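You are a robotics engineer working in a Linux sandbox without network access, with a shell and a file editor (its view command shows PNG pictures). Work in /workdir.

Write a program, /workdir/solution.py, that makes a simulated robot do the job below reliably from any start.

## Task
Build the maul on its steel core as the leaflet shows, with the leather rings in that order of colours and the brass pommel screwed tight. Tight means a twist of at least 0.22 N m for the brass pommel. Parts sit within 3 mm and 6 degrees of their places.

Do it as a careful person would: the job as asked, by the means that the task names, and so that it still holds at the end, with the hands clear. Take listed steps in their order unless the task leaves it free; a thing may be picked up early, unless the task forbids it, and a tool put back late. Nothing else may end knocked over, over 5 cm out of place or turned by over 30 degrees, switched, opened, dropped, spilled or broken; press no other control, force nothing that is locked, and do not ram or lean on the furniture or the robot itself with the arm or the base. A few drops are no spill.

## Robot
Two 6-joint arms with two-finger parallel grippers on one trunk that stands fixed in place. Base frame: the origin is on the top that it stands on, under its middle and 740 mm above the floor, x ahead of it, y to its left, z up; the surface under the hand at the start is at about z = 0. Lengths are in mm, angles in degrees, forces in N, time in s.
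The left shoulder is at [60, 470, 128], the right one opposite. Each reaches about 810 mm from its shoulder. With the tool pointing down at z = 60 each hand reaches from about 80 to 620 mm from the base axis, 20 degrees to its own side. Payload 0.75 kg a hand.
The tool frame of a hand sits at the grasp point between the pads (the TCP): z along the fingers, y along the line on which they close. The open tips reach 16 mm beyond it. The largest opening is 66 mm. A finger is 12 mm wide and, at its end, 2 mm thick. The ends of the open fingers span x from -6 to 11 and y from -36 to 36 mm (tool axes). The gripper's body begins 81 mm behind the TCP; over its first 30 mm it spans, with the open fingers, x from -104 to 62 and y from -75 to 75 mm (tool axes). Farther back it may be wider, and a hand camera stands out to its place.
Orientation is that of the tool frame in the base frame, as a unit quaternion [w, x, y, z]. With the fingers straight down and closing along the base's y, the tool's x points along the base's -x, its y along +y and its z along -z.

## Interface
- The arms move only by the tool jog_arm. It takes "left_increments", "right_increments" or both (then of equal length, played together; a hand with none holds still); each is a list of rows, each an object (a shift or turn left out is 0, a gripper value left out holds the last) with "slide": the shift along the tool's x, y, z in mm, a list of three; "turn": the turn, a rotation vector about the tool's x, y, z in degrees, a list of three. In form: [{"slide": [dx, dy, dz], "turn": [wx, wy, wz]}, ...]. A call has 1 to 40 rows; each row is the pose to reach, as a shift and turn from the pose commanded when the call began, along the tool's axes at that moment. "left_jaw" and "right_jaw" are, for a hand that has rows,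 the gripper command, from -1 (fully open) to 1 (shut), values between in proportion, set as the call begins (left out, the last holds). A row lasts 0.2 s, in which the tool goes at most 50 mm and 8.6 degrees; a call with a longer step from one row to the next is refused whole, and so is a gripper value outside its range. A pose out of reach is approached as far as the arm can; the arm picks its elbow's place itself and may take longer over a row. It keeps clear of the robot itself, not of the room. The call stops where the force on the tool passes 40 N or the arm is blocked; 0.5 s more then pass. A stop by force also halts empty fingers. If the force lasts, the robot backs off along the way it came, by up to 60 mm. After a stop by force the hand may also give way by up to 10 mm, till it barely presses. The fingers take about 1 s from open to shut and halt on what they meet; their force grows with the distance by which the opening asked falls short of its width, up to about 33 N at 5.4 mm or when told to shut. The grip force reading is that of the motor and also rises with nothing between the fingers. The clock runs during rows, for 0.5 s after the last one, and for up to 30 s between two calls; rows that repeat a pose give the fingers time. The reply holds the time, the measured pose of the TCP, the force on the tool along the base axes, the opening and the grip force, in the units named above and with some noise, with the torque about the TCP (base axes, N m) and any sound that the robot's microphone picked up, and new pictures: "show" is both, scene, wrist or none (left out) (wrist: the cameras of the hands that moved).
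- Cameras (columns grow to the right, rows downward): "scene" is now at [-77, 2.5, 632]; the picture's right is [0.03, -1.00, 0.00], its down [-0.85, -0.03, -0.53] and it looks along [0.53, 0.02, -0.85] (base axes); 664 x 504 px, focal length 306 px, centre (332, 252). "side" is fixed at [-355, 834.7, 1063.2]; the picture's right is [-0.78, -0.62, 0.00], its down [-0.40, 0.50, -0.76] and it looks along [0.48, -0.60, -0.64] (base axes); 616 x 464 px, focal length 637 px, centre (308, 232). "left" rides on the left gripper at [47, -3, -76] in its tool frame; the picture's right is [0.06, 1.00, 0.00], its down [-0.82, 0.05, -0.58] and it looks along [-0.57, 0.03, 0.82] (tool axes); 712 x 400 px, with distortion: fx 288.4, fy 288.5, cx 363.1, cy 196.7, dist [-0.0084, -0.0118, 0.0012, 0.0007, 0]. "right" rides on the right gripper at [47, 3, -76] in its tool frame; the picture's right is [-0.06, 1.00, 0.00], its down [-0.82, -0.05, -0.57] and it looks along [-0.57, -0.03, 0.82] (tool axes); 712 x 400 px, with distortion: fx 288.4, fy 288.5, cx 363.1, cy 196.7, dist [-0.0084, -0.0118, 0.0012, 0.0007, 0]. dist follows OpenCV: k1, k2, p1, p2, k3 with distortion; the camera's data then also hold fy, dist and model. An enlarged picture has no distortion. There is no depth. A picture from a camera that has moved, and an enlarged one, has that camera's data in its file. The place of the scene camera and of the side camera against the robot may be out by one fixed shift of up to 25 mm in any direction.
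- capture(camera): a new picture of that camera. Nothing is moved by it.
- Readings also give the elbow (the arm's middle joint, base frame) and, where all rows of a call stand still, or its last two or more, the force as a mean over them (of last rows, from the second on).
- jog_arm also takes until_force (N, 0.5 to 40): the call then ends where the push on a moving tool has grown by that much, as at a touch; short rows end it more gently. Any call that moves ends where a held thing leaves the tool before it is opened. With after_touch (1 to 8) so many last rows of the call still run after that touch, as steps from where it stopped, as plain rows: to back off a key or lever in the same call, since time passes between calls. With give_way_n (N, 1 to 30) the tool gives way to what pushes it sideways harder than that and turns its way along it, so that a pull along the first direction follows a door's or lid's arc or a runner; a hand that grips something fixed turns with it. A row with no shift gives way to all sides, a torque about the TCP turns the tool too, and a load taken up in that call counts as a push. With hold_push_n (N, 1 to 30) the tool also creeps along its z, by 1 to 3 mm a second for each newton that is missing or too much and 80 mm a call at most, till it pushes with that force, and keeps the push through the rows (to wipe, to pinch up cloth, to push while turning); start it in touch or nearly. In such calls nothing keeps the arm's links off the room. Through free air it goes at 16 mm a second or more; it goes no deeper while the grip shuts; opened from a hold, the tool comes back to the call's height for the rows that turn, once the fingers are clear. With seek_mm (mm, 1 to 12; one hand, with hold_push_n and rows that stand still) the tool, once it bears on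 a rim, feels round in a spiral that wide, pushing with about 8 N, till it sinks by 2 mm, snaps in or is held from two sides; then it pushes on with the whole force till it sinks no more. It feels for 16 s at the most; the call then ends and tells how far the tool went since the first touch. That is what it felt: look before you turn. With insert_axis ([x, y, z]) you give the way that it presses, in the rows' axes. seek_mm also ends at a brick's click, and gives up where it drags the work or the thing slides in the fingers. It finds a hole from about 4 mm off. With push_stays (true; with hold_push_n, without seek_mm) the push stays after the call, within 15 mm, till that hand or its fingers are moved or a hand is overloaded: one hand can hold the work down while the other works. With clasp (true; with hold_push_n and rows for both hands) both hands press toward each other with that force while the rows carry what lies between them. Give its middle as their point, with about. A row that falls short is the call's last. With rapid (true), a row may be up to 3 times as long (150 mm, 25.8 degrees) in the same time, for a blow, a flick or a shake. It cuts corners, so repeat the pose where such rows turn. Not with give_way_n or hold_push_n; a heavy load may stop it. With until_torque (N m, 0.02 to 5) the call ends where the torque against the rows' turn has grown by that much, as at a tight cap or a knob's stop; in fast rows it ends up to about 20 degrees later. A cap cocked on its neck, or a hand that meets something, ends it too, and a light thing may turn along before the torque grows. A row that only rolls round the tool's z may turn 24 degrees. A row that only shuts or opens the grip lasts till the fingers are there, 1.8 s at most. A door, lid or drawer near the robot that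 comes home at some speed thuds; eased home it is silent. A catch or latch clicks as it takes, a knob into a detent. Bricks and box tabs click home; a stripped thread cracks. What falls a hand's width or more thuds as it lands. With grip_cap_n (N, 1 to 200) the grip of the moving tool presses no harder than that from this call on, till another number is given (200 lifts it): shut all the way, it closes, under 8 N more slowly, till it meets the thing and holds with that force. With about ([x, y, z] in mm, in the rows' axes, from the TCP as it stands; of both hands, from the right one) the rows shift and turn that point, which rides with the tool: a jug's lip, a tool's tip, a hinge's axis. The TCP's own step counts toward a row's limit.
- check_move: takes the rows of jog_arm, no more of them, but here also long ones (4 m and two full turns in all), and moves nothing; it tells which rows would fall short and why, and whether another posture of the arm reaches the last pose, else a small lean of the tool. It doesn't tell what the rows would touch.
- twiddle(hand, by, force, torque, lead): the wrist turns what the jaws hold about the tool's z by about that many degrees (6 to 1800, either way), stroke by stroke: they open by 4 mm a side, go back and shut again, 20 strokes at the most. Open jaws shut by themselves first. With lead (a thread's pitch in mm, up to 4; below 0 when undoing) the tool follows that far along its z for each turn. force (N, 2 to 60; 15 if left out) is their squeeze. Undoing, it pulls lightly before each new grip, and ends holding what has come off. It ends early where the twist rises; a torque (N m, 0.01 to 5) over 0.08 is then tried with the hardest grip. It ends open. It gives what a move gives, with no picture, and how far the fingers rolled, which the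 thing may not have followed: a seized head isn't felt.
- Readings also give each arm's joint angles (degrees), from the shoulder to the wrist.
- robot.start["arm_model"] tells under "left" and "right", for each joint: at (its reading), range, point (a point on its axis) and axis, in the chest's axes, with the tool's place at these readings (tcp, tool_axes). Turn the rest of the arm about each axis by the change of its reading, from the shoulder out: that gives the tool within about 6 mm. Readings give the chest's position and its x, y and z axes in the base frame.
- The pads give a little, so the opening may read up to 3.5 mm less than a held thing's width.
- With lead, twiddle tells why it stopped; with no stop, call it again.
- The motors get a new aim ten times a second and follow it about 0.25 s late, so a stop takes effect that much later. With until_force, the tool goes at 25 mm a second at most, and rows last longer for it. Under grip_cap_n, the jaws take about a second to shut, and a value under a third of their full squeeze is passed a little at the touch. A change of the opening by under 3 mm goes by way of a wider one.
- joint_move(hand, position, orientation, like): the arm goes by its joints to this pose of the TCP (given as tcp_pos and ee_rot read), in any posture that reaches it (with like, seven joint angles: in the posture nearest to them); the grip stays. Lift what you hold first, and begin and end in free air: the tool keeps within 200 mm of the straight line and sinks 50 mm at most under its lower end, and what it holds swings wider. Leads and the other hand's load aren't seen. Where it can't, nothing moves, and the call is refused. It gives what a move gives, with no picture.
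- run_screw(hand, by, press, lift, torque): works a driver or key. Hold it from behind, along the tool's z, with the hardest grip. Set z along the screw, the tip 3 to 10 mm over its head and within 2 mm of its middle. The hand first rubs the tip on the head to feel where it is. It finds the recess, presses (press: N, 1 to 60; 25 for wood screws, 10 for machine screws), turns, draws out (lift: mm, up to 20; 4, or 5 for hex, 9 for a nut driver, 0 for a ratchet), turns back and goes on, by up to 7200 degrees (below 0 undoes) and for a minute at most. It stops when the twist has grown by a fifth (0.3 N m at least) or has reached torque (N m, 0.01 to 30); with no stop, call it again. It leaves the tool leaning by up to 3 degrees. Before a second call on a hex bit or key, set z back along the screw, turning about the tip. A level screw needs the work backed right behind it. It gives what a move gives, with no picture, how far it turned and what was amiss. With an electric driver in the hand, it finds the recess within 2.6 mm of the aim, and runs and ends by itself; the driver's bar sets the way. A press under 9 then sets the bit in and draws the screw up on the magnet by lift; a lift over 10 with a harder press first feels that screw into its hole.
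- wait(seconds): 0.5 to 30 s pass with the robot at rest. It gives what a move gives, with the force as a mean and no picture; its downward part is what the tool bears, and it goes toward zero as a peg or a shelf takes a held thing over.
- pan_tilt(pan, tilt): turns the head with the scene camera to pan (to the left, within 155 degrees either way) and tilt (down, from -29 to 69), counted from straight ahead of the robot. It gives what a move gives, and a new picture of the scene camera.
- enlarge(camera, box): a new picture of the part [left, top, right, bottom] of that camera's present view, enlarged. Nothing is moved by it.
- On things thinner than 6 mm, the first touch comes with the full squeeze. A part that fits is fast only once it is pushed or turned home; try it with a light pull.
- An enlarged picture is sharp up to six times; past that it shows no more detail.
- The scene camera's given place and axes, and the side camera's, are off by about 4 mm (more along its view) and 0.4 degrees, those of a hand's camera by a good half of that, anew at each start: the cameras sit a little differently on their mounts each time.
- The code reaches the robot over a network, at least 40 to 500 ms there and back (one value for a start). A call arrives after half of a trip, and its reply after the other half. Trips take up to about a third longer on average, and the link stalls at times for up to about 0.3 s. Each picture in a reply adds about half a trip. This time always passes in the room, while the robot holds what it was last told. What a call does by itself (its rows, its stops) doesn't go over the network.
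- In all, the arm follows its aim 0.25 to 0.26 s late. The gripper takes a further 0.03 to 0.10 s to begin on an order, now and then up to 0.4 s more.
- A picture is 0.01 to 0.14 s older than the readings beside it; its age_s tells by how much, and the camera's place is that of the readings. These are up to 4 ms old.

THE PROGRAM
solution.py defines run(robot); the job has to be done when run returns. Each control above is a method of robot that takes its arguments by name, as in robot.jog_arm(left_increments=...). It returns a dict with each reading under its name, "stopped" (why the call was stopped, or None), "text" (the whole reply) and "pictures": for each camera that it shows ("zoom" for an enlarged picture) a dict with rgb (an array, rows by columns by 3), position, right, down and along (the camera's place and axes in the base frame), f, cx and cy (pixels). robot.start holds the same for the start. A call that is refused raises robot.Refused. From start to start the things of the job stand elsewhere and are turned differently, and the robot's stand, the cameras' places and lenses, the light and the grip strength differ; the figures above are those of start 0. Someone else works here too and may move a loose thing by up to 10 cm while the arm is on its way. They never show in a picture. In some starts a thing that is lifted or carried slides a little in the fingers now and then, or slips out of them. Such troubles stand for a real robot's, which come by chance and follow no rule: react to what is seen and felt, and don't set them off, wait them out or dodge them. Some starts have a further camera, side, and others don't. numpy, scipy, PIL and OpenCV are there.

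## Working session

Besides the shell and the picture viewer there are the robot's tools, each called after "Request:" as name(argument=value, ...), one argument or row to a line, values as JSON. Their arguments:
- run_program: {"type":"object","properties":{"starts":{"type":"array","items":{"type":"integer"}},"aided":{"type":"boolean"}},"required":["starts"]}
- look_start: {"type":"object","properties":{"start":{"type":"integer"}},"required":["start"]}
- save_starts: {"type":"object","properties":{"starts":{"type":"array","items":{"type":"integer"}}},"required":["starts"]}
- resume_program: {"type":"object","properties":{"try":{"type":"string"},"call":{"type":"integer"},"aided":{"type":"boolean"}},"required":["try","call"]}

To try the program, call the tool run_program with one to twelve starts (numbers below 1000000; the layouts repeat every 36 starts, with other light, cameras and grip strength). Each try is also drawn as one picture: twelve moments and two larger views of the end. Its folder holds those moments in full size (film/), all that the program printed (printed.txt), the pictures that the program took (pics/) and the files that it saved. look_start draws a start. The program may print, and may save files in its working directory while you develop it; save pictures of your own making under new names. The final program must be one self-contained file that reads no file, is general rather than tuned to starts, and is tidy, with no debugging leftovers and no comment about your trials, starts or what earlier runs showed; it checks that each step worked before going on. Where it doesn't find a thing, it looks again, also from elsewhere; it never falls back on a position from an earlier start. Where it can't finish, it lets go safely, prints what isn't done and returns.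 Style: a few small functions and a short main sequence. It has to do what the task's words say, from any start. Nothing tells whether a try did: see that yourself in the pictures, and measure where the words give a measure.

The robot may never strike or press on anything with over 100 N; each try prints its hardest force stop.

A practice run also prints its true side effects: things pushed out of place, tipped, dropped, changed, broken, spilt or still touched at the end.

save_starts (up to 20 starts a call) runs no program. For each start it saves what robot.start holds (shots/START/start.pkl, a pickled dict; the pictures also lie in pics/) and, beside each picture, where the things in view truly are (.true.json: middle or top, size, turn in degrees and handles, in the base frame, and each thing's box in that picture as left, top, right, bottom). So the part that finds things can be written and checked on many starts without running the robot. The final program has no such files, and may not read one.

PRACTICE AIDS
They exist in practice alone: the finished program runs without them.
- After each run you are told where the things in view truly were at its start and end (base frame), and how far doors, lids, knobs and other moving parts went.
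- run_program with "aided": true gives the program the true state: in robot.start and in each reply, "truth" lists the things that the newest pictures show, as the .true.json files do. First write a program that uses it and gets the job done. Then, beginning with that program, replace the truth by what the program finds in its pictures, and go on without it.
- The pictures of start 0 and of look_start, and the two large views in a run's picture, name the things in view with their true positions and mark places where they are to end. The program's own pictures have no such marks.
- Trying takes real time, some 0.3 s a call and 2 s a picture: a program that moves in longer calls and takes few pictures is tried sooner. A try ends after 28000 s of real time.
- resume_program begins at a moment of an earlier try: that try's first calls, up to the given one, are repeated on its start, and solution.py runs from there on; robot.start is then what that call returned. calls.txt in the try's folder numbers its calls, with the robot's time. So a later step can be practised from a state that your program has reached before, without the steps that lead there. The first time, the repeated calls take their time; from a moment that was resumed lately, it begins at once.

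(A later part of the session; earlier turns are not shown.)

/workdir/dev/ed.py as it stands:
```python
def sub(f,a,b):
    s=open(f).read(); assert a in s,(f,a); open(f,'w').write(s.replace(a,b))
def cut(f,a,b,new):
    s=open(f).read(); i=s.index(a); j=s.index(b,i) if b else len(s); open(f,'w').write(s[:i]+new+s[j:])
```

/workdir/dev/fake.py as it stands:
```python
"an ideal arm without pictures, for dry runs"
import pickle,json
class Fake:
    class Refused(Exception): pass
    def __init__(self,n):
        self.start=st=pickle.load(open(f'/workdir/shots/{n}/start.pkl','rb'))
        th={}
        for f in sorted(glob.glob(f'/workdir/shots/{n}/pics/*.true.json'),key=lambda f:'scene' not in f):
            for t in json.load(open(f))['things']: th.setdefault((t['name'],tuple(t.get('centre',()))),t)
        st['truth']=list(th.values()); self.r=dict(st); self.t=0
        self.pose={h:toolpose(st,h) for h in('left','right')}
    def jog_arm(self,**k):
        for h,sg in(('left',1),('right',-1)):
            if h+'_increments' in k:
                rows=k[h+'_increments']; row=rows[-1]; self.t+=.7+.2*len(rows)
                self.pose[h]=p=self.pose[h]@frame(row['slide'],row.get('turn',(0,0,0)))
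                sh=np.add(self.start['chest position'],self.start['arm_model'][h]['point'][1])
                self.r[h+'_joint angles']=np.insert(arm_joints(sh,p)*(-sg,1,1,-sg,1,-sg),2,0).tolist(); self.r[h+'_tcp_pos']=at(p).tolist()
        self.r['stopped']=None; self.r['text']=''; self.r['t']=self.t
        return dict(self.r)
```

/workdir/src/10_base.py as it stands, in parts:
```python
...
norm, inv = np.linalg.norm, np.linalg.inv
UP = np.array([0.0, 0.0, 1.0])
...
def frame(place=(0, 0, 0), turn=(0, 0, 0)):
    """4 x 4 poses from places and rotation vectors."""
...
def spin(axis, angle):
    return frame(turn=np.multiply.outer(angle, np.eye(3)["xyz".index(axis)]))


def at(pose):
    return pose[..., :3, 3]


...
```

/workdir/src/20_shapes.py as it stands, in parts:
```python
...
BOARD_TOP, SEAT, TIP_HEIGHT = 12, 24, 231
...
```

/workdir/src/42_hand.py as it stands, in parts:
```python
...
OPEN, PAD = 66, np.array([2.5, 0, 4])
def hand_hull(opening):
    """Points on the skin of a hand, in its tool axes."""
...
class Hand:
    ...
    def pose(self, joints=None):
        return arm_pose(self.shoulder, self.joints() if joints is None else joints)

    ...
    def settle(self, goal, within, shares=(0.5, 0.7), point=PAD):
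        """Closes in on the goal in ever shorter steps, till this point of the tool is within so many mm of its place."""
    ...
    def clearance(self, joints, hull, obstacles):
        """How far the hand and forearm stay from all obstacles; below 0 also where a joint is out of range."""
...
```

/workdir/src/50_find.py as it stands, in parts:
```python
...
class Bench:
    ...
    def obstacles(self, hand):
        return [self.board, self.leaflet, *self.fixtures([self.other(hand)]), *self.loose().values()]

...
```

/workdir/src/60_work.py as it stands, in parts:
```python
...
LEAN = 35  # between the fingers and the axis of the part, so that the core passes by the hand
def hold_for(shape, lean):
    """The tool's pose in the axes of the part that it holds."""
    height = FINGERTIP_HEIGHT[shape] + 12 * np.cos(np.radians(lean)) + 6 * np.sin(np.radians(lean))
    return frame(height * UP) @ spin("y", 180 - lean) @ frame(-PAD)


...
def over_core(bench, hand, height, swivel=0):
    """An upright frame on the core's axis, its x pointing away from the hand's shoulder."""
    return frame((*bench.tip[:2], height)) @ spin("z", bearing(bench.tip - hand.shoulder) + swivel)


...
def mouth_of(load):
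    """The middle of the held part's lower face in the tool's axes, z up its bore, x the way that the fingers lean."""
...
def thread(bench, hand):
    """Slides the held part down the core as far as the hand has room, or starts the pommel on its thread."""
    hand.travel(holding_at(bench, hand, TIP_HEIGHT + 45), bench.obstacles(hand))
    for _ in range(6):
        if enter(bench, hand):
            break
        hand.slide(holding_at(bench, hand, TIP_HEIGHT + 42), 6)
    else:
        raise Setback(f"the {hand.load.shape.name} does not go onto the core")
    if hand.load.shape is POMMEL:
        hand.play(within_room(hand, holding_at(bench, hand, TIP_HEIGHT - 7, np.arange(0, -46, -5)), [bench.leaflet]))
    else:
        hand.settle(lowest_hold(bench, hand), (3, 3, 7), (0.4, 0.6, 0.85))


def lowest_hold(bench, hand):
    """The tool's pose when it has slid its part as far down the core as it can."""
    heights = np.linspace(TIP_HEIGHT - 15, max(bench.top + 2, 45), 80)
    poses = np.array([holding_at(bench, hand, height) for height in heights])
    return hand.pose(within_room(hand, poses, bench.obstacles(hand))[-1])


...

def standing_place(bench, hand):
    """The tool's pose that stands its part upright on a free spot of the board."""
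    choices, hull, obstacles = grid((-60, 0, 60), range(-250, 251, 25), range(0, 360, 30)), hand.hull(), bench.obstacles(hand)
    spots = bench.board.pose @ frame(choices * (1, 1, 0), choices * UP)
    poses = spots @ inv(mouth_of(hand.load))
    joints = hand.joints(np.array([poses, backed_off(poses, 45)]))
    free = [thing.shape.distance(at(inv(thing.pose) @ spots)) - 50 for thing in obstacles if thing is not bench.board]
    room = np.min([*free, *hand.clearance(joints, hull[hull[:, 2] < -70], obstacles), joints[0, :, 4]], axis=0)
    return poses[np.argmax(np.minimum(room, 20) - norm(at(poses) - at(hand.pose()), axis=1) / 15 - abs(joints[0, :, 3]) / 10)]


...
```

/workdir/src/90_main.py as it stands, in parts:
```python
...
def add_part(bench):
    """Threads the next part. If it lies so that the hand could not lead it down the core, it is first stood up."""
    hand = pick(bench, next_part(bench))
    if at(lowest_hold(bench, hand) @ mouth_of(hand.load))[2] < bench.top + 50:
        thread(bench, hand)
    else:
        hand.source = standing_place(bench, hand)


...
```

```bash
cd /workdir && cat dev/p1.py dev/p2.py dev/tb.py dev/ed.py dev/mk.sh; ls runs | tail -12; ls shots | head -50
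```

```text
"dry run of the motion plans on surveyed layouts"
exec(open('/workdir/dev/dv.py').read()); exec(open('/workdir/dev/fake.py').read())
import time
S={}
for k in (1,0): S.update(pickle.load(open(f'/workdir/tmp/surv{k}.pkl','rb')))
class B(Bench):
    def __init__(s,hands,n):
        b,l,P=S[n]; s.hands=hands; s.board=Thing(BOARD,b); s.leaflet=Thing(LEAFLET,l); s.P={k:Thing(STEPS[k],p) for k,p in P.items()}
        s.step=0
    def loose(s): return s.P
for n in (map(int,sys.argv[1:]) if sys.argv[1:] else S):
    R=Fake(n%36); rig=Rig(R); hands=[Hand(rig,'left'),Hand(rig,'right')]; t0=time.time()
    for hand in hands:
        hand.slide(nudge(hand.planned(), 25 * UP)); hand.travel(frame((260, 540 * hand.sign, 290)) @ spin("y", 180), [], OPEN)
    b=B(hands,n); print('start',n,b.tip,at(b.leaflet.pose))
    def go(hand,pose,name):
        j=hand.joints(pose); c=hand.clearance(j,hand.hull(),b.obstacles(hand)); t=R.t; t1=time.time()
        try: hand.travel(pose,b.obstacles(hand))
        except Setback as e: print('   FAIL',name,e,j,c)
        if c<5 or R.t-t>7 or time.time()-t1>3: print('     ',name,hand.side,j,c.round(1),round(R.t-t,1),round(time.time()-t1,1))
    for hand in hands:
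        above = over_core(b, hand, TIP_HEIGHT + 45) @ hold_for(RING, LEAN + 5)
        for i,pose in enumerate((*watch_poses(b, hand), above, rest_pose(b, hand))): go(hand,pose,f'set{i}')
    for k in range(10):
        if k not in b.P: continue
        part=b.P.pop(k); b.P[k]=part
        try: hand,goal=plan_grasp(b,part)
        except Setback as e: print('  ',k,e); b.P.pop(k); b.step+=1; continue
        hull=hand_hull(opening_for(part.shape)); j=hand.joints(goal)
        lean=np.degrees(np.arccos(abs(axis_of(goal)@axis_of(part.pose))))
        c=hand.clearance(j,hull,b.obstacles(hand))
        hand.opening=opening_for(part.shape)
        go(hand,backed_off(goal,45),'pre'); hand.slide(goal); b.P.pop(k)
        hand.load=replace(part,pose=inv(goal)@part.pose); R.r[hand.side+'_gripper_width']=30
        hand.slide(backed_off(goal,45))
        go(hand,holding_at(b,hand,TIP_HEIGHT+45),'over'); hand.slide(holding_at(b,hand,TIP_HEIGHT+26))
        w=b.other(hand)
        for p in watch_poses(b,w): go(w,p,'watch')
        heights = np.linspace(TIP_HEIGHT - 15, max(b.top + 1.5, 45), 80)
        way = within_room(hand, np.array([holding_at(b, hand, height) for height in heights]), b.obstacles(hand))
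        if k==9: way=within_room(hand, holding_at(b, hand, TIP_HEIGHT - 7, np.arange(0, -46, -5)), [b.leaflet]); print('    swivel',len(way))
        print('  ',k,hand.side,at(part.pose),'tilt',round(np.degrees(np.arccos(axis_of(part.pose)[2]))),'lean',round(lean),j,'gap',c.round(1),'drop',round(at(hand.pose(way[-1])@mouth_of(hand.load))[2]-b.top))
        hand.slide(hand.pose(way[-1])); hand.load=None
        b.step+=1
        hand.slide(nudge(hand.planned(), 25 * UP - 70 * unit(axis_of(hand.pose()) * (1, 1, 0))))
        for h in (hand,w): h.opening=66; go(h,rest_pose(b,h),'rest')
    hand=min(b.hands, key=lambda hand: norm(b.tip - hand.shoulder)); hand.opening=54
    j=hand.joints(round_pommel(b,hand,0,np.arange(-60,61,20))); hull=hand.hull(); print('   screw',hand.side,hand.clearance(j,hull[hull[:,2]<-30],b.obstacles(hand)),'t',round(R.t),round(time.time()-t0))
s=open('/workdir/dev/p1.py').read(); exec(s[:s.index('for n in (map')])
for n in S:
    R=Fake(n%36); rig=Rig(R); hands=[Hand(rig,'left'),Hand(rig,'right')]
    b=bench=B(hands,n)
    for k,part in b.P.items():
        if axis_of(part.pose)[2]>.7 and k: continue
        print('start',n,k,b.tip,at(part.pose),axis_of(part.pose).round(2).tolist())
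        shape=part.shape; hull = hand_hull(opening_for(shape))
        for lean, hand, flip in itertools.product((LEAN, 45, 50, 25, 55, 65), bench.hands, (0, 180)[:1 + shape.either_way]):
            goals = part.pose @ spin("x", flip) @ spin("z", np.arange(0, 360, 10)) @ hold_for(shape, lean)
            goals = goals[axis_of(goals)[:, 2] < -0.4]
            elbow = hand.joints(over_core(bench, hand, TIP_HEIGHT + 45 + shape.half) @ hold_for(shape, lean))[2]
            low = hand.joints(over_core(bench, hand, max(height_of(k),50) + shape.half) @ hold_for(shape, lean))[4]
            if not len(goals): continue
            joints = hand.joints(np.array([backed_off(goals, distance) for distance in (0, 15, 45)]))
            gaps = hand.clearance(joints, hull, bench.obstacles(hand)).min(axis=0)
            room = hand.clearance(joints, hull[hull[:, 2] < -20], bench.obstacles(hand)).min(axis=0)
            strain = abs(joints[0, :, 3]) / 25 + abs(joints[0, :, 5]) / 60 + np.maximum(25 - joints[0, :, 4], 0) / 3
            strain += np.maximum(70 - joints[0, :, 2], 0) / 4 + max(52 - elbow, 0) / 4
            merit = np.minimum(room, 12) / 3 - strain - abs(lean - LEAN) / 5 + 10 * np.minimum(gaps - 1, 0)
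            i=merit.argmax()
            if merit[i]>-100: print('   ',lean,hand.side,flip,round(merit[i],1),'gap',round(gaps[i]),round(room[i]),joints[0,i],'elbow',round(elbow),'low j5',round(low))

SHP={'maul head':HEAD,'brass guard':GUARD,'leather grip ring':RING,'ferrule':FERRULE,'brass pommel':POMMEL}
class TB(Bench):
    def __init__(self,robot):
        self.rig=Rig(robot); self.hands=[Hand(self.rig,s) for s in('left','right')]; tr=robot.start['truth']
        c=[t for t in tr if t['name']=='maul core'][0]['centre']; self.step=0; self.finds=[]
        self.P=dict(enumerate(Thing(SHP[t['name']],frame(t['centre'])) for t in tr if t['name'] in SHP)); self.head=Head(self.rig)
        self.board=Thing(BOARD,frame((*c[:2],12))); l=[t for t in tr if t['name']=='leaflet'][0]
        self.leaflet=Thing(LEAFLET,frame((*l['centre'][:2],0))@spin('z',l['yaw'])@frame((0,-96,0))@spin('x',63.2))
    def loose(s): return s.P
    def forget(s,p): s.P={k:v for k,v in s.P.items() if v is not p}
def sub(f,a,b):
    s=open(f).read(); assert a in s,(f,a); open(f,'w').write(s.replace(a,b))
def cut(f,a,b,new):
    s=open(f).read(); i=s.index(a); j=s.index(b,i) if b else len(s); open(f,'w').write(s[:i]+new+s[j:])
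#!/bin/sh
cd /workdir && cat src/*.py "$@" > solution.py && python3 -c "import solution"
028_start0
028_start3
029_start3
030_start3
031_start3
032_start3
033_start0
033_start17
033_start2
033_start3
033_start4
033_start9
0
1
10
11
12
13
14
15
16
17
18
19
2
3
4
5
6
7
8
9
```

```bash
cd /workdir && for s in 0 17; do echo == $s; grep -E '=====|STOP|TEXT|PIN|OFF|SETB|REFU|enter F|standing|END' runs/033_start$s/log.txt | head -30; done
```

```text
== 0
  40   68.4   plan_grasp ===== 0 head right [ 57.  23. 107.  37.  68.  35.] lean 55
  51   85.5   standing_place ok
  58  102.5   travel OFF left [-14.1  -2.2   6.9] 2.3
  63  102.5   plan_grasp ===== 0 head right [ 60.  -2. 128.   0.  28.  -0.] lean 25
  74  120.1   standing_place ok
  80  131.2   travel OFF left [-14.4  -2.    7. ] 2.5
  85  131.2   plan_grasp ===== 0 head right [ 60.  -2. 128.   0.  29.  -1.] lean 25
  98  151.7   standing_place ok
 104  162.5   travel OFF left [-14.4  -1.9   7.2] 2.5
 109  162.5   plan_grasp ===== 0 head right [ 60.  -1. 128.   0.  29.  -0.] lean 25
 120  180.8   standing_place ok
 126  191.8   travel OFF left [-14.5  -1.9   7.3] 2.5
 131  191.8   plan_grasp ===== 0 head right [ 60.  -2. 128.   0.  28.  -1.] lean 25
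 142  210.0   standing_place ok
 148  220.9   travel OFF left [-14.5  -1.9   7.4] 2.5
 151  220.9 END real 410 cpu 51
== 17
  42   84.1   plan_grasp ===== 0 head left [-14.  12. 112. -10.  36.  -6.] lean 75
  54  109.9   standing_place ok
  69  126.8   plan_grasp ===== 0 head left [-27.  -6. 133.  -3.  28.   5.] lean 25
  80  155.3   standing_place ok
  95  168.8   plan_grasp ===== 0 head left [-32.  -4. 131.   2.  28.  -3.] lean 25
 106  197.0   standing_place ok
 120  208.5   plan_grasp ===== 0 head left [-32.  -4. 131.   1.  28.  -3.] lean 25
 131  236.5   standing_place ok
 137  247.8   travel OFF right [ 5.2 -6.1  6.2] 1.7
 145  247.8   plan_grasp ===== 0 head left [-32.  -4. 131.   2.  28.  -3.] lean 25
 156  276.1   standing_place ok
 162  288.0   travel OFF right [ 5.2 -6.2  6.2] 1.7
 165  288.0 END real 506 cpu 73
```

```bash
cd /workdir && cat > /tmp/e1.py <<'EOF'
exec(open('dev/ed.py').read())
f='src/60_work.py'
sub(f,'''        merit = np.minimum(room, 12) / 3 - strain - abs(lean - LEAN) / 5 + 10 * np.minimum(gaps - 1, 0)
''','''        strain += np.clip(drop_of(bench, hand, inv(hold) @ frame(-shape.half * UP)) - 25, 0, 40) / 5
        merit = np.minimum(room, 12) / 3 - strain - abs(lean - LEAN) / 5 + 10 * np.minimum(gaps - 1, 0)
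''')
sub(f,'''        goals = part.pose @ spin("x", flip) @ spin("z", np.arange(0, 360, 10)) @ hold_for(shape, lean)
''','''        hold = hold_for(shape, lean)
        goals = part.pose @ spin("x", flip) @ spin("z", np.arange(0, 360, 10)) @ hold
''')
sub(f,'''TIP_HEIGHT + 45 + shape.half) @ hold_for(shape, lean))[2]''','''TIP_HEIGHT + 45 + shape.half) @ hold)[2]''')
sub(f,'''hand.settle(lowest_hold(bench, hand), (3''','''hand.settle(lowest_hold(bench, hand, mouth_of(hand.load)), (3''')
cut(f,'def lowest_hold','def standing_place','''def lowest_hold(bench, hand, mouth):
    """The tool's pose when it has slid the part with this mouth as far down the core as it can."""
    heights = np.linspace(TIP_HEIGHT - 15, max(bench.top + 2, 45), 80)
    poses = np.array([over_core(bench, hand, height) for height in heights]) @ inv(mouth)
    return hand.pose(within_room(hand, poses, bench.obstacles(hand))[-1])


def drop_of(bench, hand, mouth):
    """How far the part with this mouth would have to slide on by itself."""
    return at(lowest_hold(bench, hand, mouth) @ mouth)[2] - bench.top


def within_room(hand, poses, obstacles):
    """The joint angles for these poses, for as long as the body of the hand keeps clear of the obstacles."""
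    joints, hull = hand.joints(poses), hand_hull(OPEN)
    free = hand.clearance(joints[1:], hull[hull[:, 2] < -70], obstacles) > 3
    return joints[:1 + np.cumprod(free).sum()]


''')
sub('src/90_main.py','''    if at(lowest_hold(bench, hand) @ mouth_of(hand.load))[2] < bench.top + 50:''','''    if drop_of(bench, hand, mouth_of(hand.load)) < 60:''')
EOF
python3 /tmp/e1.py && dev/mk.sh && (timeout 550 python3 dev/p1.py 0 4 5 7 12 15 17 19 2>&1 | grep -vE '^ {5,}' | cut -c1-170)
```

```text
start 0 [309.8 -44.8 231. ] [480.1 300.7   6.5]
   0 right [ 139.8 -102.2   27.1] tilt 90 lean 55 [ 57.4  22.6 107.2  37.4  68.   34.9] gap 6.2 drop 118
   1 right [ 321.2 -202.9   19.2] tilt 1 lean 35 [ 51.2  34.7  84.4 -10.4  94.7 163.3] gap 1.6 drop 2
   2 left [ 157.  -168.2    8.6] tilt 0 lean 35 [-82.4  44.6  67.9   6.2  32.4  -9.8] gap 3.6 drop 2
   3 left [332.5 219.9  20.6] tilt 0 lean 35 [ -48.8   33.1   86.7   11.8   93.1 -161.6] gap 3.5 drop 2
   4 right [434.8  -6.2  14.6] tilt 25 lean 35 [46.6 43.9 63.8 15.2 55.   4.6] gap 1.8 drop 2
   5 left [225.9   1.5  20.5] tilt 0 lean 35 [-62.4  21.8 106.7 -44.4  30.2  72.5] gap 3.5 drop 2
   6 right [ 351.5 -363.5    8.6] tilt 0 lean 35 [ 37.3  18.6 115.6 -29.   71.7 142.9] gap 3.6 drop 2
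   7 right [200.7  94.8  20.6] tilt 0 lean 35 [ 74.9  32.1  88.7   7.4  24.5 -10.8] gap 3.5 drop 2
   8 right [ 458.9 -160.4    5.1] tilt 0 lean 25 [ 38.4  24.4 101.5  -3.   29.1   5.2] gap 1.6 drop 2
    swivel 10
   9 right [ 187.3 -248.8   17.8] tilt 30 lean 35 [  60.6   -0.4  133.2    0.5   54.5 -135.1] gap 2.8 drop 4
   screw right [24.5 24.5 24.5 24.5 24.5 24.5 24.5] t 364 10
start 4 [360.7 -42.7 231. ] [539.4 259.    6.7]
   0 left [291.5 287.5  40.3] tilt 15 lean 45 [ -36.4   19.4  104.1   -1.5   91.4 -164.4] gap 6.3 drop 30
   1 right [ 229.4 -123.5   12.9] tilt 16 lean 35 [  63.1   30.6   89.     2.5   84.1 -149.8] gap 1.6 drop 2
   2 left [399.2 251.6  20.6] tilt 0 lean 45 [-23.8  44.5  70.3 -19.  105.9 154.9] gap 3.5 drop 2
   3 left [401.5  21.4  20.6] tilt 0 lean 35 [-51.   29.2  94.1 -13.3  22.3  19.9] gap 2.3 drop 2
   4 right [262.8  73.4  20.5] tilt 0 lean 35 [69.4 31.7 89.3  0.7 24.  -1.2] gap 3.5 drop 2
   5 left [497.7 211.3   8.6] tilt 0 lean 35 [-38.6  25.  104.2  45.2  29.9 -74.4] gap 3.4 drop 2
   6 left [410.5 107.5  20.6] tilt 0 lean 35 [-39.1  22.  106.7 -42.6  26.4  65.3] gap 3.5 drop 2
   7 right [ 339.7 -216.    20.5] tilt 0 lean 35 [  35.6   34.4   84.6   12.7   93.8 -160.3] gap 3.5 drop 2
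   8 right [339.6  79.   17.1] tilt 0 lean 35 [ 71.1  44.4  66.2 -34.3  49.7  66. ] gap 1.7 drop 2
    swivel 10
   9 right [296.  -81.6  23.6] tilt 1 lean 35 [ 66.9  15.5 116.9 -46.5  26.6  75.6] gap 3.1 drop 4
   screw right [24.5 24.5 24.5 24.5 24.5 24.5 24.5] t 362 10
start 5 [359.5 -46.6 231. ] [496.6 193.    5.5]
   0 left [191.7  40.   27. ] tilt 90 lean 50 [-56.1  41.   76.  -34.8  86.9 -35.4] gap 6.2 drop 30
   1 right [ 245.3 -338.    17.7] tilt 32 lean 35 [  38.5   -7.5  140.8   -2.8   51.4 -146.7] gap 5.0 drop 2
   2 right [433.8 -90.9  20.7] tilt 1 lean 35 [ 37.1  28.2  95.2  39.8  37.  -71.1] gap 3.6 drop 2
   3 right [ 223.1 -187.2    8.7] tilt 1 lean 35 [  51.5   26.9  100.7   14.1   84.8 -159.2] gap 1.0 drop 2
   4 right [ 422.  -152.    20.7] tilt 1 lean 25 [ 41.6  19.6 106.1  -1.2  30.    2.5] gap 3.7 drop 2
   5 right [ 291.1 -141.    20.6] tilt 0 lean 25 [ 53.7   7.4 125.3   6.5  22.4 -11.8] gap 3.5 drop 2
   6 right [ 480.9 -250.5   15.7] tilt 31 lean 35 [25.8 28.1 89.6  3.9 56.5 15.3] gap 5.6 drop 2
   7 left [406.4  30.2  20.7] tilt 1 lean 35 [-52.   28.4  95.4   1.5  21.2  -3.4] gap 3.4 drop 2
   8 left [427.3 259.9  13.9] tilt 37 lean 45 [ -29.7   27.9   90.7    1.9   72.1 -129.6] gap 2.8 drop 2
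    swivel 10
   9 right [ 365.8 -207.    23.5] tilt 1 lean 25 [ 40.7   7.8 124.3  -0.   23.8   0.7] gap 3.3 drop 4
   screw right [24.5 24.5 24.5 24.5 24.5 24.5 24.5] t 351 8
start 7 [309.5   4.4 231. ] [459.6 292.7   8.8]
   0 left [175.3  79.4  42.3] tilt 25 lean 35 [-74.5   3.9 123.   -1.8  27.4  51.4] gap 6.1 drop 34
   1 right [ 433.3 -188.6   14.2] tilt 20 lean 35 [ 35.9  21.1 103.4   2.9  38.2  16.1] gap 3.7 drop 2
   2 right [278.3 -72.3  20.6] tilt 0 lean 25 [ 61.4  15.  113.8  -1.   26.    2.2] gap 3.5 drop 28
   3 right [259.7 161.3  20.6] tilt 0 lean 35 [73.  47.2 60.7 -3.  36.8  4.8] gap 3.6 drop 2
   4 right [ 217.  -294.    20.6] tilt 0 lean 35 [  37.9   12.6  121.9   12.5   78.5 -163.8] gap 3.5 drop 2
   5 left [237.  226.7  20.6] tilt 0 lean 35 [-44.8  21.9 106.6 -13.9  84.2 160.6] gap 3.5 drop 2
   6 right [ 365.9 -278.4   20.6] tilt 0 lean 35 [  25.2   31.3   89.9   12.4   91.3 -161.3] gap 3.7 drop 2
   7 right [429.6 -15.9  16.1] tilt 33 lean 35 [44.1 45.7 60.4 21.  62.8  2.8] gap 1.0 drop 2
   8 left [408.1  69.6  17.7] tilt 2 lean 35 [-43.5  25.8  99.9 -34.2  27.2  58.2] gap 1.2 drop 2
    swivel 10
   9 right [415.  -95.7  23.5] tilt 1 lean 25 [46.4 24.3 98.8  0.4 31.   0.4] gap 3.7 drop 4
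   screw left [24.5 24.5 24.5 24.5 24.5 24.5 24.5] t 351 7
start 12 [310.9  54.5 231. ] [487.8 319.3   8.6]
   0 left [131.3 168.4  27.2] tilt 90 lean 45 [-107.6   14.1  128.4   50.4   64.4   26.5] gap 6.3 drop 34
   1 right [ 186.4 -187.8   14.4] tilt 21 lean 35 [  66.4   16.6  111.5    0.3   72.7 -144.4] gap 2.0 drop 2
   2 right [ 332.7 -234.4   20.6] tilt 0 lean 35 [  34.    31.4   89.8   12.4   91.5 -160.7] gap 3.5 drop 2
   3 left [341.6 123.5  20.5] tilt 0 lean 25 [-47.8  14.4 114.6 -15.3  27.7  28.6] gap 3.5 drop 11
   4 right [448.7 -75.2   8.5] tilt 0 lean 35 [ 51.7  31.   93.3 -36.8  30.2  59.7] gap 3.5 drop 2
   5 left [363.2 381.6   8.5] tilt 0 lean 35 [ -30.4   21.7  109.9   23.5   76.7 -148.7] gap 3.5 drop 2
   6 left [241.7 -97.9  20.6] tilt 0 lean 35 [-72.9  34.4  84.5   4.6  26.1  -6.3] gap 3.4 drop 2
   7 left [348.9 279.1  20.6] tilt 0 lean 35 [ -39.9   29.5   93.2   11.2   90.6 -163.1] gap 3.5 drop 2
   8 left [367.5 210.8  17.4] tilt 1 lean 35 [-36.1  39.4  75.2  -8.3  98.5 164.9] gap 1.6 drop 2
    swivel 10
   9 left [ 318.5 -117.    23.6] tilt 1 lean 35 [-69.2  43.9  66.4  16.   37.6 -29.5] gap 2.9 drop 4
   screw left [24.5 24.5 24.5 24.5 24.5 24.5 24.5] t 375 11
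start 15 [360.2   3.9 231. ] [531.9 251.5   8.4]
   0 left [184.7 299.5  27. ] tilt 90 lean 45 [-103.2   -6.4  157.8   56.4   56.3   34.4] gap 6.3 drop 30
   1 right [ 369.6 -101.    19.1] tilt 0 lean 35 [ 58.4  19.8 110.5 -46.3  29.1  75.6] gap 1.7 drop 2
   2 right [437.8 -58.3  20.7] tilt 1 lean 35 [ 44.1  28.9  94.2  22.8  24.9 -33.8] gap 3.4 drop 2
   3 right [ 311.9 -181.7   20.6] tilt 0 lean 35 [  42.3   35.4   82.6   12.7   94.9 -160.4] gap 3.5 drop 2
   4 left [ 260.5 -113.5   20.6] tilt 0 lean 35 [-70.1  38.1  77.7  -6.   29.3   9.9] gap 3.7 drop 2
   5 left [317.4 314.4  16.1] tilt 33 lean 35 [ -31.2    3.1  128.     2.4   50.1 -122.7] gap 6.0 drop 2
   6 right [ 450.6 -211.3   20.6] tilt 0 lean 35 [ 41.6  17.2 114.5 -47.8  26.4  73.7] gap 3.4 drop 2
   7 left [470.9 176.2  20.7] tilt 1 lean 35 [-27.7  22.9 104.8 -43.   30.3  71.5] gap 3.4 drop 2
   8 left [299.1  33.6  17.3] tilt 1 lean 35 [-69.3  22.3 105.8  42.6  31.  -70.9] gap 1.8 drop 2
    swivel 10
   9 left [424.4   9.9  24.3] tilt 4 lean 35 [-39.7  58.8  38.7 -37.3  86.9  92.8] gap -1.4 drop 4
   screw left [24.5 24.5 24.5 24.5 24.5 24.5 24.5] t 358 10
start 17 [310.  56. 231.] [489.4 379.6   8.1]
   0 left [468.5 341.9  40.6] tilt 57 lean 75 [-14.2  12.5 111.8  -9.7  35.9  -6.3] gap 6.2 drop 192
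   1 left [189.4  -3.6  15.2] tilt 24 lean 35 [-70.6  24.6  98.  -17.1  42.   88. ] gap 1.9 drop 2
   2 left [182.2 148.9   8.7] tilt 1 lean 35 [-54.4  23.6 106.5 -27.   75.2 141.8] gap 3.1 drop 2
   3 left [393.7  80.1  20.6] tilt 0 lean 35 [-39.4  26.5  98.9 -44.8  39.4  82.3] gap 3.6 drop 2
   4 left [ 212.1 -146.9   20.7] tilt 1 lean 35 [-76.1  41.5  71.5  -0.4  31.7   1.4] gap 3.9 drop 2
   5 left [309.  365.9  16.3] tilt 34 lean 35 [ -21.7   -2.2  134.9    0.8   47.7 -112.2] gap 6.4 drop 2
   6 left [292.4 133.   20.6] tilt 0 lean 35 [-39.5  23.6 103.6 -38.1  65.3 120.9] gap 3.5 drop 2
   7 right [ 433.  -185.6   15.5] tilt 29 lean 35 [36.2 26.1 93.1  1.9 53.2 26.6] gap 7.3 drop 2
   8 left [211.6 357.5  16.1] tilt 52 lean 35 [-11.8 -10.1 148.4 -24.4  55.  -94.6] gap 1.3 drop 2
    swivel 10
   9 right [325.3 -33.2  23.9] tilt 3 lean 35 [ 62.9  22.2 105.3 -28.5  23.4  46.8] gap 2.9 drop 4
   screw left [24.5 24.5 24.5 24.5 24.5 24.5 24.5] t 360 9
start 19 [310.2 -46.5 231. ] [484.2 257.8   8.8]
   0 left [305.  299.7  27.2] tilt 90 lean 45 [ -1.8   6.  140.4 -59.4  54.8 -42.5] gap 6.3 drop 30
   1 right [ 430.4 -103.3   15.5] tilt 24 lean 35 [43.4 31.1 85.4  3.2 49.  24.4] gap 2.5 drop 2
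   2 left [446.  153.6   8.5] tilt 0 lean 35 [-46.4  22.9 108.   45.4  25.5 -69.6] gap 3.5 drop 2
   3 left [402.4  93.3  20.6] tilt 0 lean 35 [-41.6  22.3 106.1 -39.9  24.9  61. ] gap 3.5 drop 2
   4 right [ 336.2 -107.1   20.6] tilt 0 lean 35 [ 44.2  15.5 117.5  50.6  25.8 -78.1] gap 1.0 drop 2
   5 right [163.3  -2.3   8.6] tilt 0 lean 25 [ 76.9  20.3 108.    3.7  26.9  -7.3] gap 3.5 drop 2
   6 right [ 333.2 -316.4   20.6] tilt 0 lean 35 [ 37.3  24.1 102.9 -12.6  86.1 161.9] gap 3.5 drop 2
   7 left [413.1  11.1  20.6] tilt 0 lean 35 [-50.7  31.7  89.5 -12.2  24.6  19. ] gap 3.4 drop 2
   8 left [350.3 147.8  17.3] tilt 1 lean 35 [-39.   41.9  70.9 -20.   96.3 145.1] gap 1.5 drop 2
    swivel 10
   9 right [239.   21.6  24.1] tilt 3 lean 35 [ 78.3  27.6  95.4 -36.5  39.4  72.6] gap 3.4 drop 4
   screw right [24.5 24.5 24.5 24.5 24.5 24.5 24.5] t 359 7
```

```bash
cd /workdir && for s in 4; do echo == $s; awk '/===== 9/{f=1} f' runs/033_start$s/log.txt | cut -c1-190 | grep -vE 'settle|grip' | head -120; done
```

```text
== 4
 347  644.3   plan_grasp ===== 9 brass pommel right [ 68.  16. 117. -50.  27.  79.] lean 35
 349  650.5      d086 sight_part<pick right brass pommel 0.67 exp [296.5 -81.7  23.2] off [-4.   0.3 -0.6] 1.2 true [295. -84.  23.] tilt 0 core tilt 0 0.3s
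 349  650.5   learn_sag right [ 69.   8. 117. -40.  33.  68.] [ 0.3  0.5 -0.6 -0.2  0.7  0. ]
 352  654.0      d087 sight_part<pick right brass pommel 0.61 exp [296.5 -81.7  23.2] off [-0.1  0.8 -0.4] 0.8 true [295. -84.  23.] tilt 0 core tilt 0 0.3s
 352  654.0   learn_sag right [ 68.  12. 117. -45.  30.  74.] [ 0.2  0.3 -0.5 -0.1  0.7  0.1]
 360  664.5      d088 sight_part<check_load right brass pommel 0.62 exp [286.1 -89.4  59.9] off [-0.8 -1.2 -0.7] 1.2 true [284. -93.  59.] tilt 1 core tilt 0 0.3s
 360  664.5   check_load [13.3 -0.5 16.5] [-33.1   0.7 -46.8]
 360  664.5   pick ok
 368  678.6      d089 find_tip<sight_over_core left tip 0.65 exp [361.  -42.5 231. ] off [-1.2 -2.8  0.6] 1.1  core tilt 0 0.7s
 368  678.6      d090 sight_over_core<g left brass pommel 0.68 exp [360.7 -41.1 272.2] off [ 0.1 -4.3  0.4] 1.8 true [361. -42. 271.] tilt 0 core tilt 0 0.4s
 370  685.3      d091 find_tip<sight_over_core left tip 0.61 exp [361.  -42.5 231. ] off [ 1.8 -1.7  0.6] 1.7  core tilt 0 0.6s
 370  685.3      d092 sight_over_core<g left brass pommel 0.59 exp [360.5 -41.7 272.1] off [ 4.6 -1.3 -0.3] 1.6 true [361. -43. 271.] tilt 0 core tilt 0 0.5s
 370  685.3   sight_over_core [12.1 -1.2 19.4] [-32.1   1.5 -47.4] now [362.4 -39.9 270.2]
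 375  692.7      d093 find_tip<sight_over_core left tip 0.58 exp [361.  -42.5 231. ] off [ 1.9 -1.7  0.4] 1.7  core tilt 0 0.7s
 375  692.7      d094 sight_over_core<g left brass pommel 0.55 exp [360.8 -43.5 253. ] off [ 4.4 -4.6  2.2] 1.0 true [360. -46. 254.] tilt 1 core tilt 0 0.4s
 377  699.3      d095 find_tip<sight_over_core left tip 0.65 exp [361.  -42.5 231. ] off [-1.3 -3.3  0.7] 1.2  core tilt 0 0.5s
 377  699.3      d096 sight_over_core<g left brass pommel 0.67 exp [360.2 -43.9 253.9] off [-1.2 -5.   1.9] 0.8 true [359. -47. 255.] tilt 1 core tilt 0 0.3s
 377  699.3   sight_over_core [11.8 -0.7 19.8] [-32.1   0.8 -47.4] now [360.7 -43.5 253.7]
 382  707.0      d097 sight_pommel<g left ferrule 0.59 exp [361.  -42.5 215. ] off [ -2.  -10.3   2.2] 5.1 true [360. -44. 215.] tilt 0 core tilt 0 0.3s
 382  707.0      d098 sight_pommel<g left brass pommel 0.61 exp [361.  -42.5 239.2] off [-1.9 -6.3  3.4] 1.6 true [359. -46. 242.] tilt 1 core tilt 0 0.3s
 382  707.0   sight_pommel 8 -> 9.9
 382  707.0   enter False [ 0.2  0.6 -1.3] [ 8.6 11.9  9.8]
 387  714.5      d099 find_tip<sight_over_core left tip 0.69 exp [361.  -42.5 231. ] off [-1.2 -3.1  0.4] 1.3  core tilt 0 0.6s
 387  714.5      d100 sight_over_core<g left brass pommel 0.68 exp [359.5 -42.9 266.6] off [-0.9 -6.5  2.2] 0.7 true [359. -46. 268.] tilt 0 core tilt 0 0.4s
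 389  720.9      d101 find_tip<sight_over_core left tip 0.58 exp [361.  -42.5 231. ] off [ 1.9 -1.5  0.2] 1.2  core tilt 0 0.8s
 389  720.9      d102 sight_over_core<g left brass pommel 0.60 exp [359.8 -43.6 266.6] off [ 3.3 -3.7  1.8] 0.2 true [358. -47. 268.] tilt 0 core tilt 0 0.4s
 389  720.9   sight_over_core [12.  -1.5 19.3] [-32.2   0.3 -47.4] now [360.3 -44.4 267. ]
 393  727.0      d103 find_tip<sight_over_core left tip 0.53 exp [361.  -42.5 231. ] off [ 1.9 -2.3  0.5] 1.9  core tilt 0 0.7s
 393  727.0      d104 sight_over_core<g left brass pommel 0.59 exp [361.2 -43.2 250.9] off [ 3.4 -3.7  1.8] 0.3 true [360. -46. 252.] tilt 1 core tilt 0 0.4s
 395  733.6      d105 find_tip<sight_over_core left tip 0.63 exp [361.  -42.5 231. ] off [-1.2 -3.   0.5] 1.2  core tilt 0 0.4s
 395  733.6      d106 sight_over_core<g left brass pommel 0.68 exp [360.6 -43.  250.4] off [-1.6 -6.8  2. ] 0.4 true [359. -46. 251.] tilt 1 core tilt 0 0.3s
 395  733.6   sight_over_core [11.5 -1.3 19.2] [-32.7   0.6 -47.1] now [361.1 -42.6 250.8]
 402  743.8      d107 sight_pommel<g left ferrule 0.60 exp [361.  -42.5 215. ] off [-3.2 -8.8  2.1] 4.8 true [360. -44. 215.] tilt 0 core tilt 0 0.3s
 402  743.8      d108 sight_pommel<g left brass pommel 0.59 exp [361.  -42.5 239.2] off [-0.7 -7.1  3.7] 2.0 true [361. -47. 242.] tilt 2 core tilt 0 0.4s
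 402  743.8   sight_pommel 8 -> 9.9
 402  743.8   enter False [ 2.6 -0.7 -0.5] [10.1 12.8 11.1]
 407  751.0      d109 find_tip<sight_over_core left tip 0.70 exp [361.  -42.5 231. ] off [-1.2 -2.9  0.5] 1.1  core tilt 0 0.5s
 407  751.0      d110 sight_over_core<g left brass pommel 0.68 exp [359.9 -42.3 269.5] off [-1.9 -5.7  1.2] 1.2 true [358. -45. 270.] tilt 1 core tilt 0 0.4s
 409  757.4      d111 find_tip<sight_over_core left tip 0.58 exp [361.  -42.5 231. ] off [ 1.8 -1.8  0.5] 1.6  core tilt 0 0.7s
 409  757.4      d112 sight_over_core<g left brass pommel 0.60 exp [359.5 -42.5 267.6] off [ 2.7 -3.4  1.1] 0.7 true [358. -45. 268.] tilt 1 core tilt 0 0.4s
 409  757.4   sight_over_core [11.6 -1.7 18.7] [-32.5   1.2 -47.2] now [359.8 -42.8 267.8]
 414  764.5      d113 find_tip<sight_over_core left tip 0.55 exp [361.  -42.5 231. ] off [ 2.3 -2.   0.4] 2.0  core tilt 0 0.6s
 414  764.5      d114 sight_over_core<g left brass pommel 0.56 exp [360.8 -42.7 250.6] off [ 4.1 -4.9  1.2] 1.1 true [359. -46. 251.] tilt 1 core tilt 0 0.4s
 416  771.0      d115 find_tip<sight_over_core left tip 0.66 exp [361.  -42.5 231. ] off [-1.3 -2.6  0.6] 1.1  core tilt 0 0.6s
 416  771.0      d116 sight_over_core<g left brass pommel 0.67 exp [360.5 -42.6 250.8] off [-1.7 -5.5  0.9] 0.9 true [359. -46. 251.] tilt 1 core tilt 0 0.4s
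 416  771.0   sight_over_core [12.5 -1.5 18.7] [-32.5   0.9 -47.2] now [360.6 -43.2 250.1]
 420  777.7      d117 sight_pommel<g left ferrule 0.57 exp [361.  -42.5 215. ] off [-2.1 -9.5  2.3] 5.1 true [361. -44. 215.] tilt 0 core tilt 0 0.3s
 420  777.7      d118 sight_pommel<g left brass pommel 0.59 exp [361.  -42.5 239.2] off [-0.4 -4.6 -0. ] 0.5 true [361. -44. 239.] tilt 0 core tilt 0 0.3s
 420  777.7   sight_pommel 8 -> 6.8
 420  777.7   enter True [ 1.3  1.  -4.5] [ 8.  11.9 14.1]
 421  781.6   thread [-0.9 -0.   6.7] [ -7.5 -18.1  -7.9]
 425  791.7   stand_back ok
 426  791.7      d119 shows_stacked<<genexpr> scene brass pommel 0.78 exp [361.  -42.5 231.2] off [-0.2  1.1  8.4] 0.4 true [360. -45. 238.] tilt 0 core tilt 0 0.3s
 426  791.7   check_stack True 10 core tilt 0
 428  795.5      d120 sight_pommel<g right ferrule 0.22 exp [361.  -42.5 215. ] off [-3.8 -4.7 15.3] 1.0 true [360. -45. 215.] tilt 0 core tilt 0 0.3s
 428  795.5      d121 sight_pommel<g right brass pommel 0.65 exp [361.  -42.5 237.2] off [-1.4 -0.7  1.7] 1.9 true [360. -45. 238.] tilt 0 core tilt 0 0.3s
 428  795.5   SETBACK in sight_pommel the pommel does not show on the core
 428  795.5   SETBACK in screw_down the pommel does not show on the core
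 431  802.6   stand_back ok
 433  805.8      d122 sight_pommel<g right ferrule 0.28 exp [361.  -42.5 215. ] off [-4.6 -3.2 13.6] 1.8 true [360. -45. 215.] tilt 0 core tilt 0 0.3s
 433  805.8      d123 sight_pommel<g right brass pommel 0.62 exp [361.  -42.5 237.2] off [-1.  -0.1  1.8] 1.3 true [360. -45. 238.] tilt 0 core tilt 0 0.3s
 433  805.8   sight_pommel 6 -> -1.0
 433  805.8   learn_sag right [55. -0. 95. -0. 37. -1.] [ 0.1  2.  -0.6 -0.7 -0.6 -0.3]
 437  811.2      d124 sight_pommel<g right ferrule 0.66 exp [361.  -42.5 215. ] off [  2.3   2.5 -13.1] 1.3 true [360. -45. 215.] tilt 0 core tilt 0 0.3s
 437  811.2      d125 sight_pommel<g right brass pommel 0.55 exp [361.  -42.5 230.2] off [ 2.8  4.8 -5.5] 2.4 true [360. -45. 238.] tilt 0 core tilt 0 0.3s
 437  811.2   sight_pommel -1.0 -> 6.5
 437  811.2   learn_sag right [55.  2. 98. -0. 29.  1.] [ 0.1  0.4 -0.7 -0.4  0.  -0.1]
 439  814.6      d126 sight_pommel<g right ferrule 0.69 exp [361.  -42.5 215. ] off [-1.4  1.1  1.2] 1.1 true [360. -45. 215.] tilt 0 core tilt 0 0.3s
 439  814.6      d127 sight_pommel<g right brass pommel 0.62 exp [361.  -42.5 237.7] off [-0.9  0.8  1.6] 0.5 true [360. -45. 238.] tilt 0 core tilt 0 0.3s
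 439  814.6   sight_pommel 6.5 -> 7.0
 439  814.6   learn_sag right [ 71.  19.  77. -49.  71.  80.] [-0.2  0.6 -0.9  0.3  0.3 -0.6]
 441  819.3      d128 sight_pommel<g right ferrule 0.66 exp [361.  -42.5 215. ] off [-1.7 -1.4  1.1] 0.7 true [360. -45. 215.] tilt 0 core tilt 0 0.3s
 441  819.3      d129 sight_pommel<g right brass pommel 0.69 exp [361.  -42.5 238.2] off [-2.7  0.4  0.9] 1.6 true [360. -45. 238.] tilt 0 core tilt 0 0.3s
 441  819.3   sight_pommel 7.0 -> 6.9
 441  819.3   learn_sag right [ 39.  19.  76.  49.  71. -81.] [ 0.2  0.4 -0.9  0.2 -0.  -0.7]
 447  832.5   swivel_to True -60.0 [0.72, 0.15, 0.25] [ -3.9 -16.4  -3.4]
 452  847.5   swivel_to True -60.0 [0.35, 0.08, 0.18] [ -4.  -16.6   0. ]
 456  860.7   swivel_to True -60.0 [0.4, 0.15, 0.17] [ -4.1 -16.2   0.2]
 460  874.5   swivel_to True -60.0 [0.35, 0.18, 0.23] [ -3.1 -17.4  -0.7]
 464  888.3   swivel_to True -60.0 [0.57, 0.12, 0.31] [ -3.5 -16.7  -0.5]
 466  890.3      d130 sight_pommel<g right ferrule 0.67 exp [361.  -42.5 215. ] off [-1.2  0.5 -0.2] 0.7 true [360. -45. 215.] tilt 0 core tilt 0 0.3s
 466  890.3      d131 sight_pommel<g right brass pommel 0.59 exp [361.  -42.5 236. ] off [ 0.2 -0.1 -0.1] 0.3 true [360. -45. 236.] tilt 0 core tilt 0 0.3s
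 466  890.3   sight_pommel 4.8 -> 5.1
 469  903.1   swivel_to True -60.0 [0.42, 0.15, 0.19] [ -5.  -17.7  -0.6]
 473  916.9   swivel_to True -60.0 [0.28, -0.02, 0.31] [ -5.  -18.1   1. ]
 477  930.7   swivel_to True -60.0 [0.32, 0.17, 0.22] [ -4.1 -16.2   0. ]
 481  944.4   swivel_to True -60.0 [0.46, 0.07, 0.24] [ -3.9 -16.7  -0.6]
 485  958.1   swivel_to True -60.0 [0.51, 0.17, 0.27] [ -4.5 -16.7   0.1]
 487  960.0      d132 sight_pommel<g right ferrule 0.54 exp [361.  -42.5 215. ] off [-0.2  0.2 -0.3] 0.5 true [361. -45. 215.] tilt 0 core tilt 0 0.3s
 487  960.0      d133 sight_pommel<g right brass pommel 0.62 exp [361.  -42.5 234.2] off [-0.   0.2 -0.3] 0.9 true [360. -45. 234.] tilt 0 core tilt 0 0.2s
 487  960.0   sight_pommel 3.0 -> 3.0
 490  972.3   swivel_to True -60.0 [0.24, 0.13, 0.22] [ -3.2 -17.   -0.3]
 494  986.0   swivel_to True -60.0 [0.54, 0.11, 0.29] [ -4.2 -16.3  -0.1]
 498  999.6   swivel_to True -60.0 [0.49, 0.11, 0.22] [ -3.5 -16.5   0.7]
 502 1012.9   swivel_to True -60.0 [0.45, 0.07, 0.24] [ -4.6 -16.6  -0.7]
 506 1026.2   swivel_to True -60.0 [0.22, -0.1, 0.22] [ -3.5 -17.6   0.6]
 508 1028.3      d134 sight_pommel<g right ferrule 0.52 exp [361.  -42.5 215. ] off [-0.7  0.3 -0.1] 0.5 true [360. -45. 215.] tilt 0 core tilt 0 0.3s
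 508 1028.3      d135 sight_pommel<g right brass pommel 0.60 exp [361.  -42.5 232.2] off [ 0.1 -0.  -0.5] 0.4 true [360. -45. 232.] tilt 0 core tilt 0 0.2s
 508 1028.3   sight_pommel 1.0 -> 0.7
 511 1040.5   swivel_to True -60.0 [0.35, 0.11, 0.18] [ -5.2 -16.6   0.4]
 513 1042.5      d136 sight_pommel<g right ferrule 0.42 exp [361.  -42.5 215. ] off [ 1.3 -0.4 -1. ] 1.0 true [360. -45. 215.] tilt 0 core tilt 0 0.3s
 513 1042.5      d137 sight_pommel<g right brass pommel 0.59 exp [361.  -42.5 231.5] off [-0.2  0.4 -0. ] 0.5 true [360. -45. 232.] tilt 0 core tilt 0 0.2s
 513 1042.5   sight_pommel 0.3 -> 1.0
 516 1055.0   swivel_to True -60.0 [0.45, 0.02, 0.32] [ -6.  -17.8   0.5]
 520 1068.7   swivel_to True -60.0 [0.32, 0.18, 0.41] [ -5.5 -18.7   0.4]
 522 1070.7      d138 sight_pommel<g right ferrule 0.42 exp [361.  -42.5 215. ] off [ 2.  -0.5 -1.4] 1.9 true [361. -45. 215.] tilt 0 core tilt 0 0.3s
 522 1070.7      d139 sight_pommel<g right brass pommel 0.64 exp [361.  -42.5 231.4] off [ 0.1 -0.3 -0.6] 0.6 true [360. -45. 231.] tilt 0 core tilt 0 0.3s
 522 1070.7   sight_pommel 0.2 -> 0.7
 525 1081.7    STOP stopped in row 8 (right hand): the torque grew by the amount asked; the commanded pose is now the measured one ['right']
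 525 1081.7   swivel_to False -60.0 [0.22, -0.28, -0.16] [-4.  -1.  -0.2]
 532 1095.5   swivel_to True -20.0 [0.09, 0.05, 0.6] [ -7.  -18.7  -0.2]
 536 1105.3   swivel_to True -20.0 [0.01, -0.01, 0.3] [ -4.5 -14.4  -0.2]
 540 1112.3    STOP stopped in row 3 (right hand): the torque grew by the amount asked; the commanded pose is now the measured one ['right']
 540 1112.3   swivel_to False -20.0 [0.12, -0.32, -0.24] [-10.9  -8.9  -3.9]
 542 1114.1      d140 sight_pommel<g right ferrule 0.49 exp [361.  -42.5 215. ] off [-1.7  0.8  0.2] 1.1 true [360. -45. 215.] tilt 0 core tilt 0 0.3s
 542 1114.1      d141 sight_pommel<g right brass pommel 0.63 exp [361.  -42.5 231.2] off [-1.1  2.3 -0.3] 1.3 true [360. -45. 231.] tilt 0 core tilt 0 0.2s
 542 1114.1   sight_pommel 0 -> -0.3
 542 1114.1   screw_down ok
 545 1121.0   stand_back ok
 545 1121.0 END real 3110 cpu 105
```

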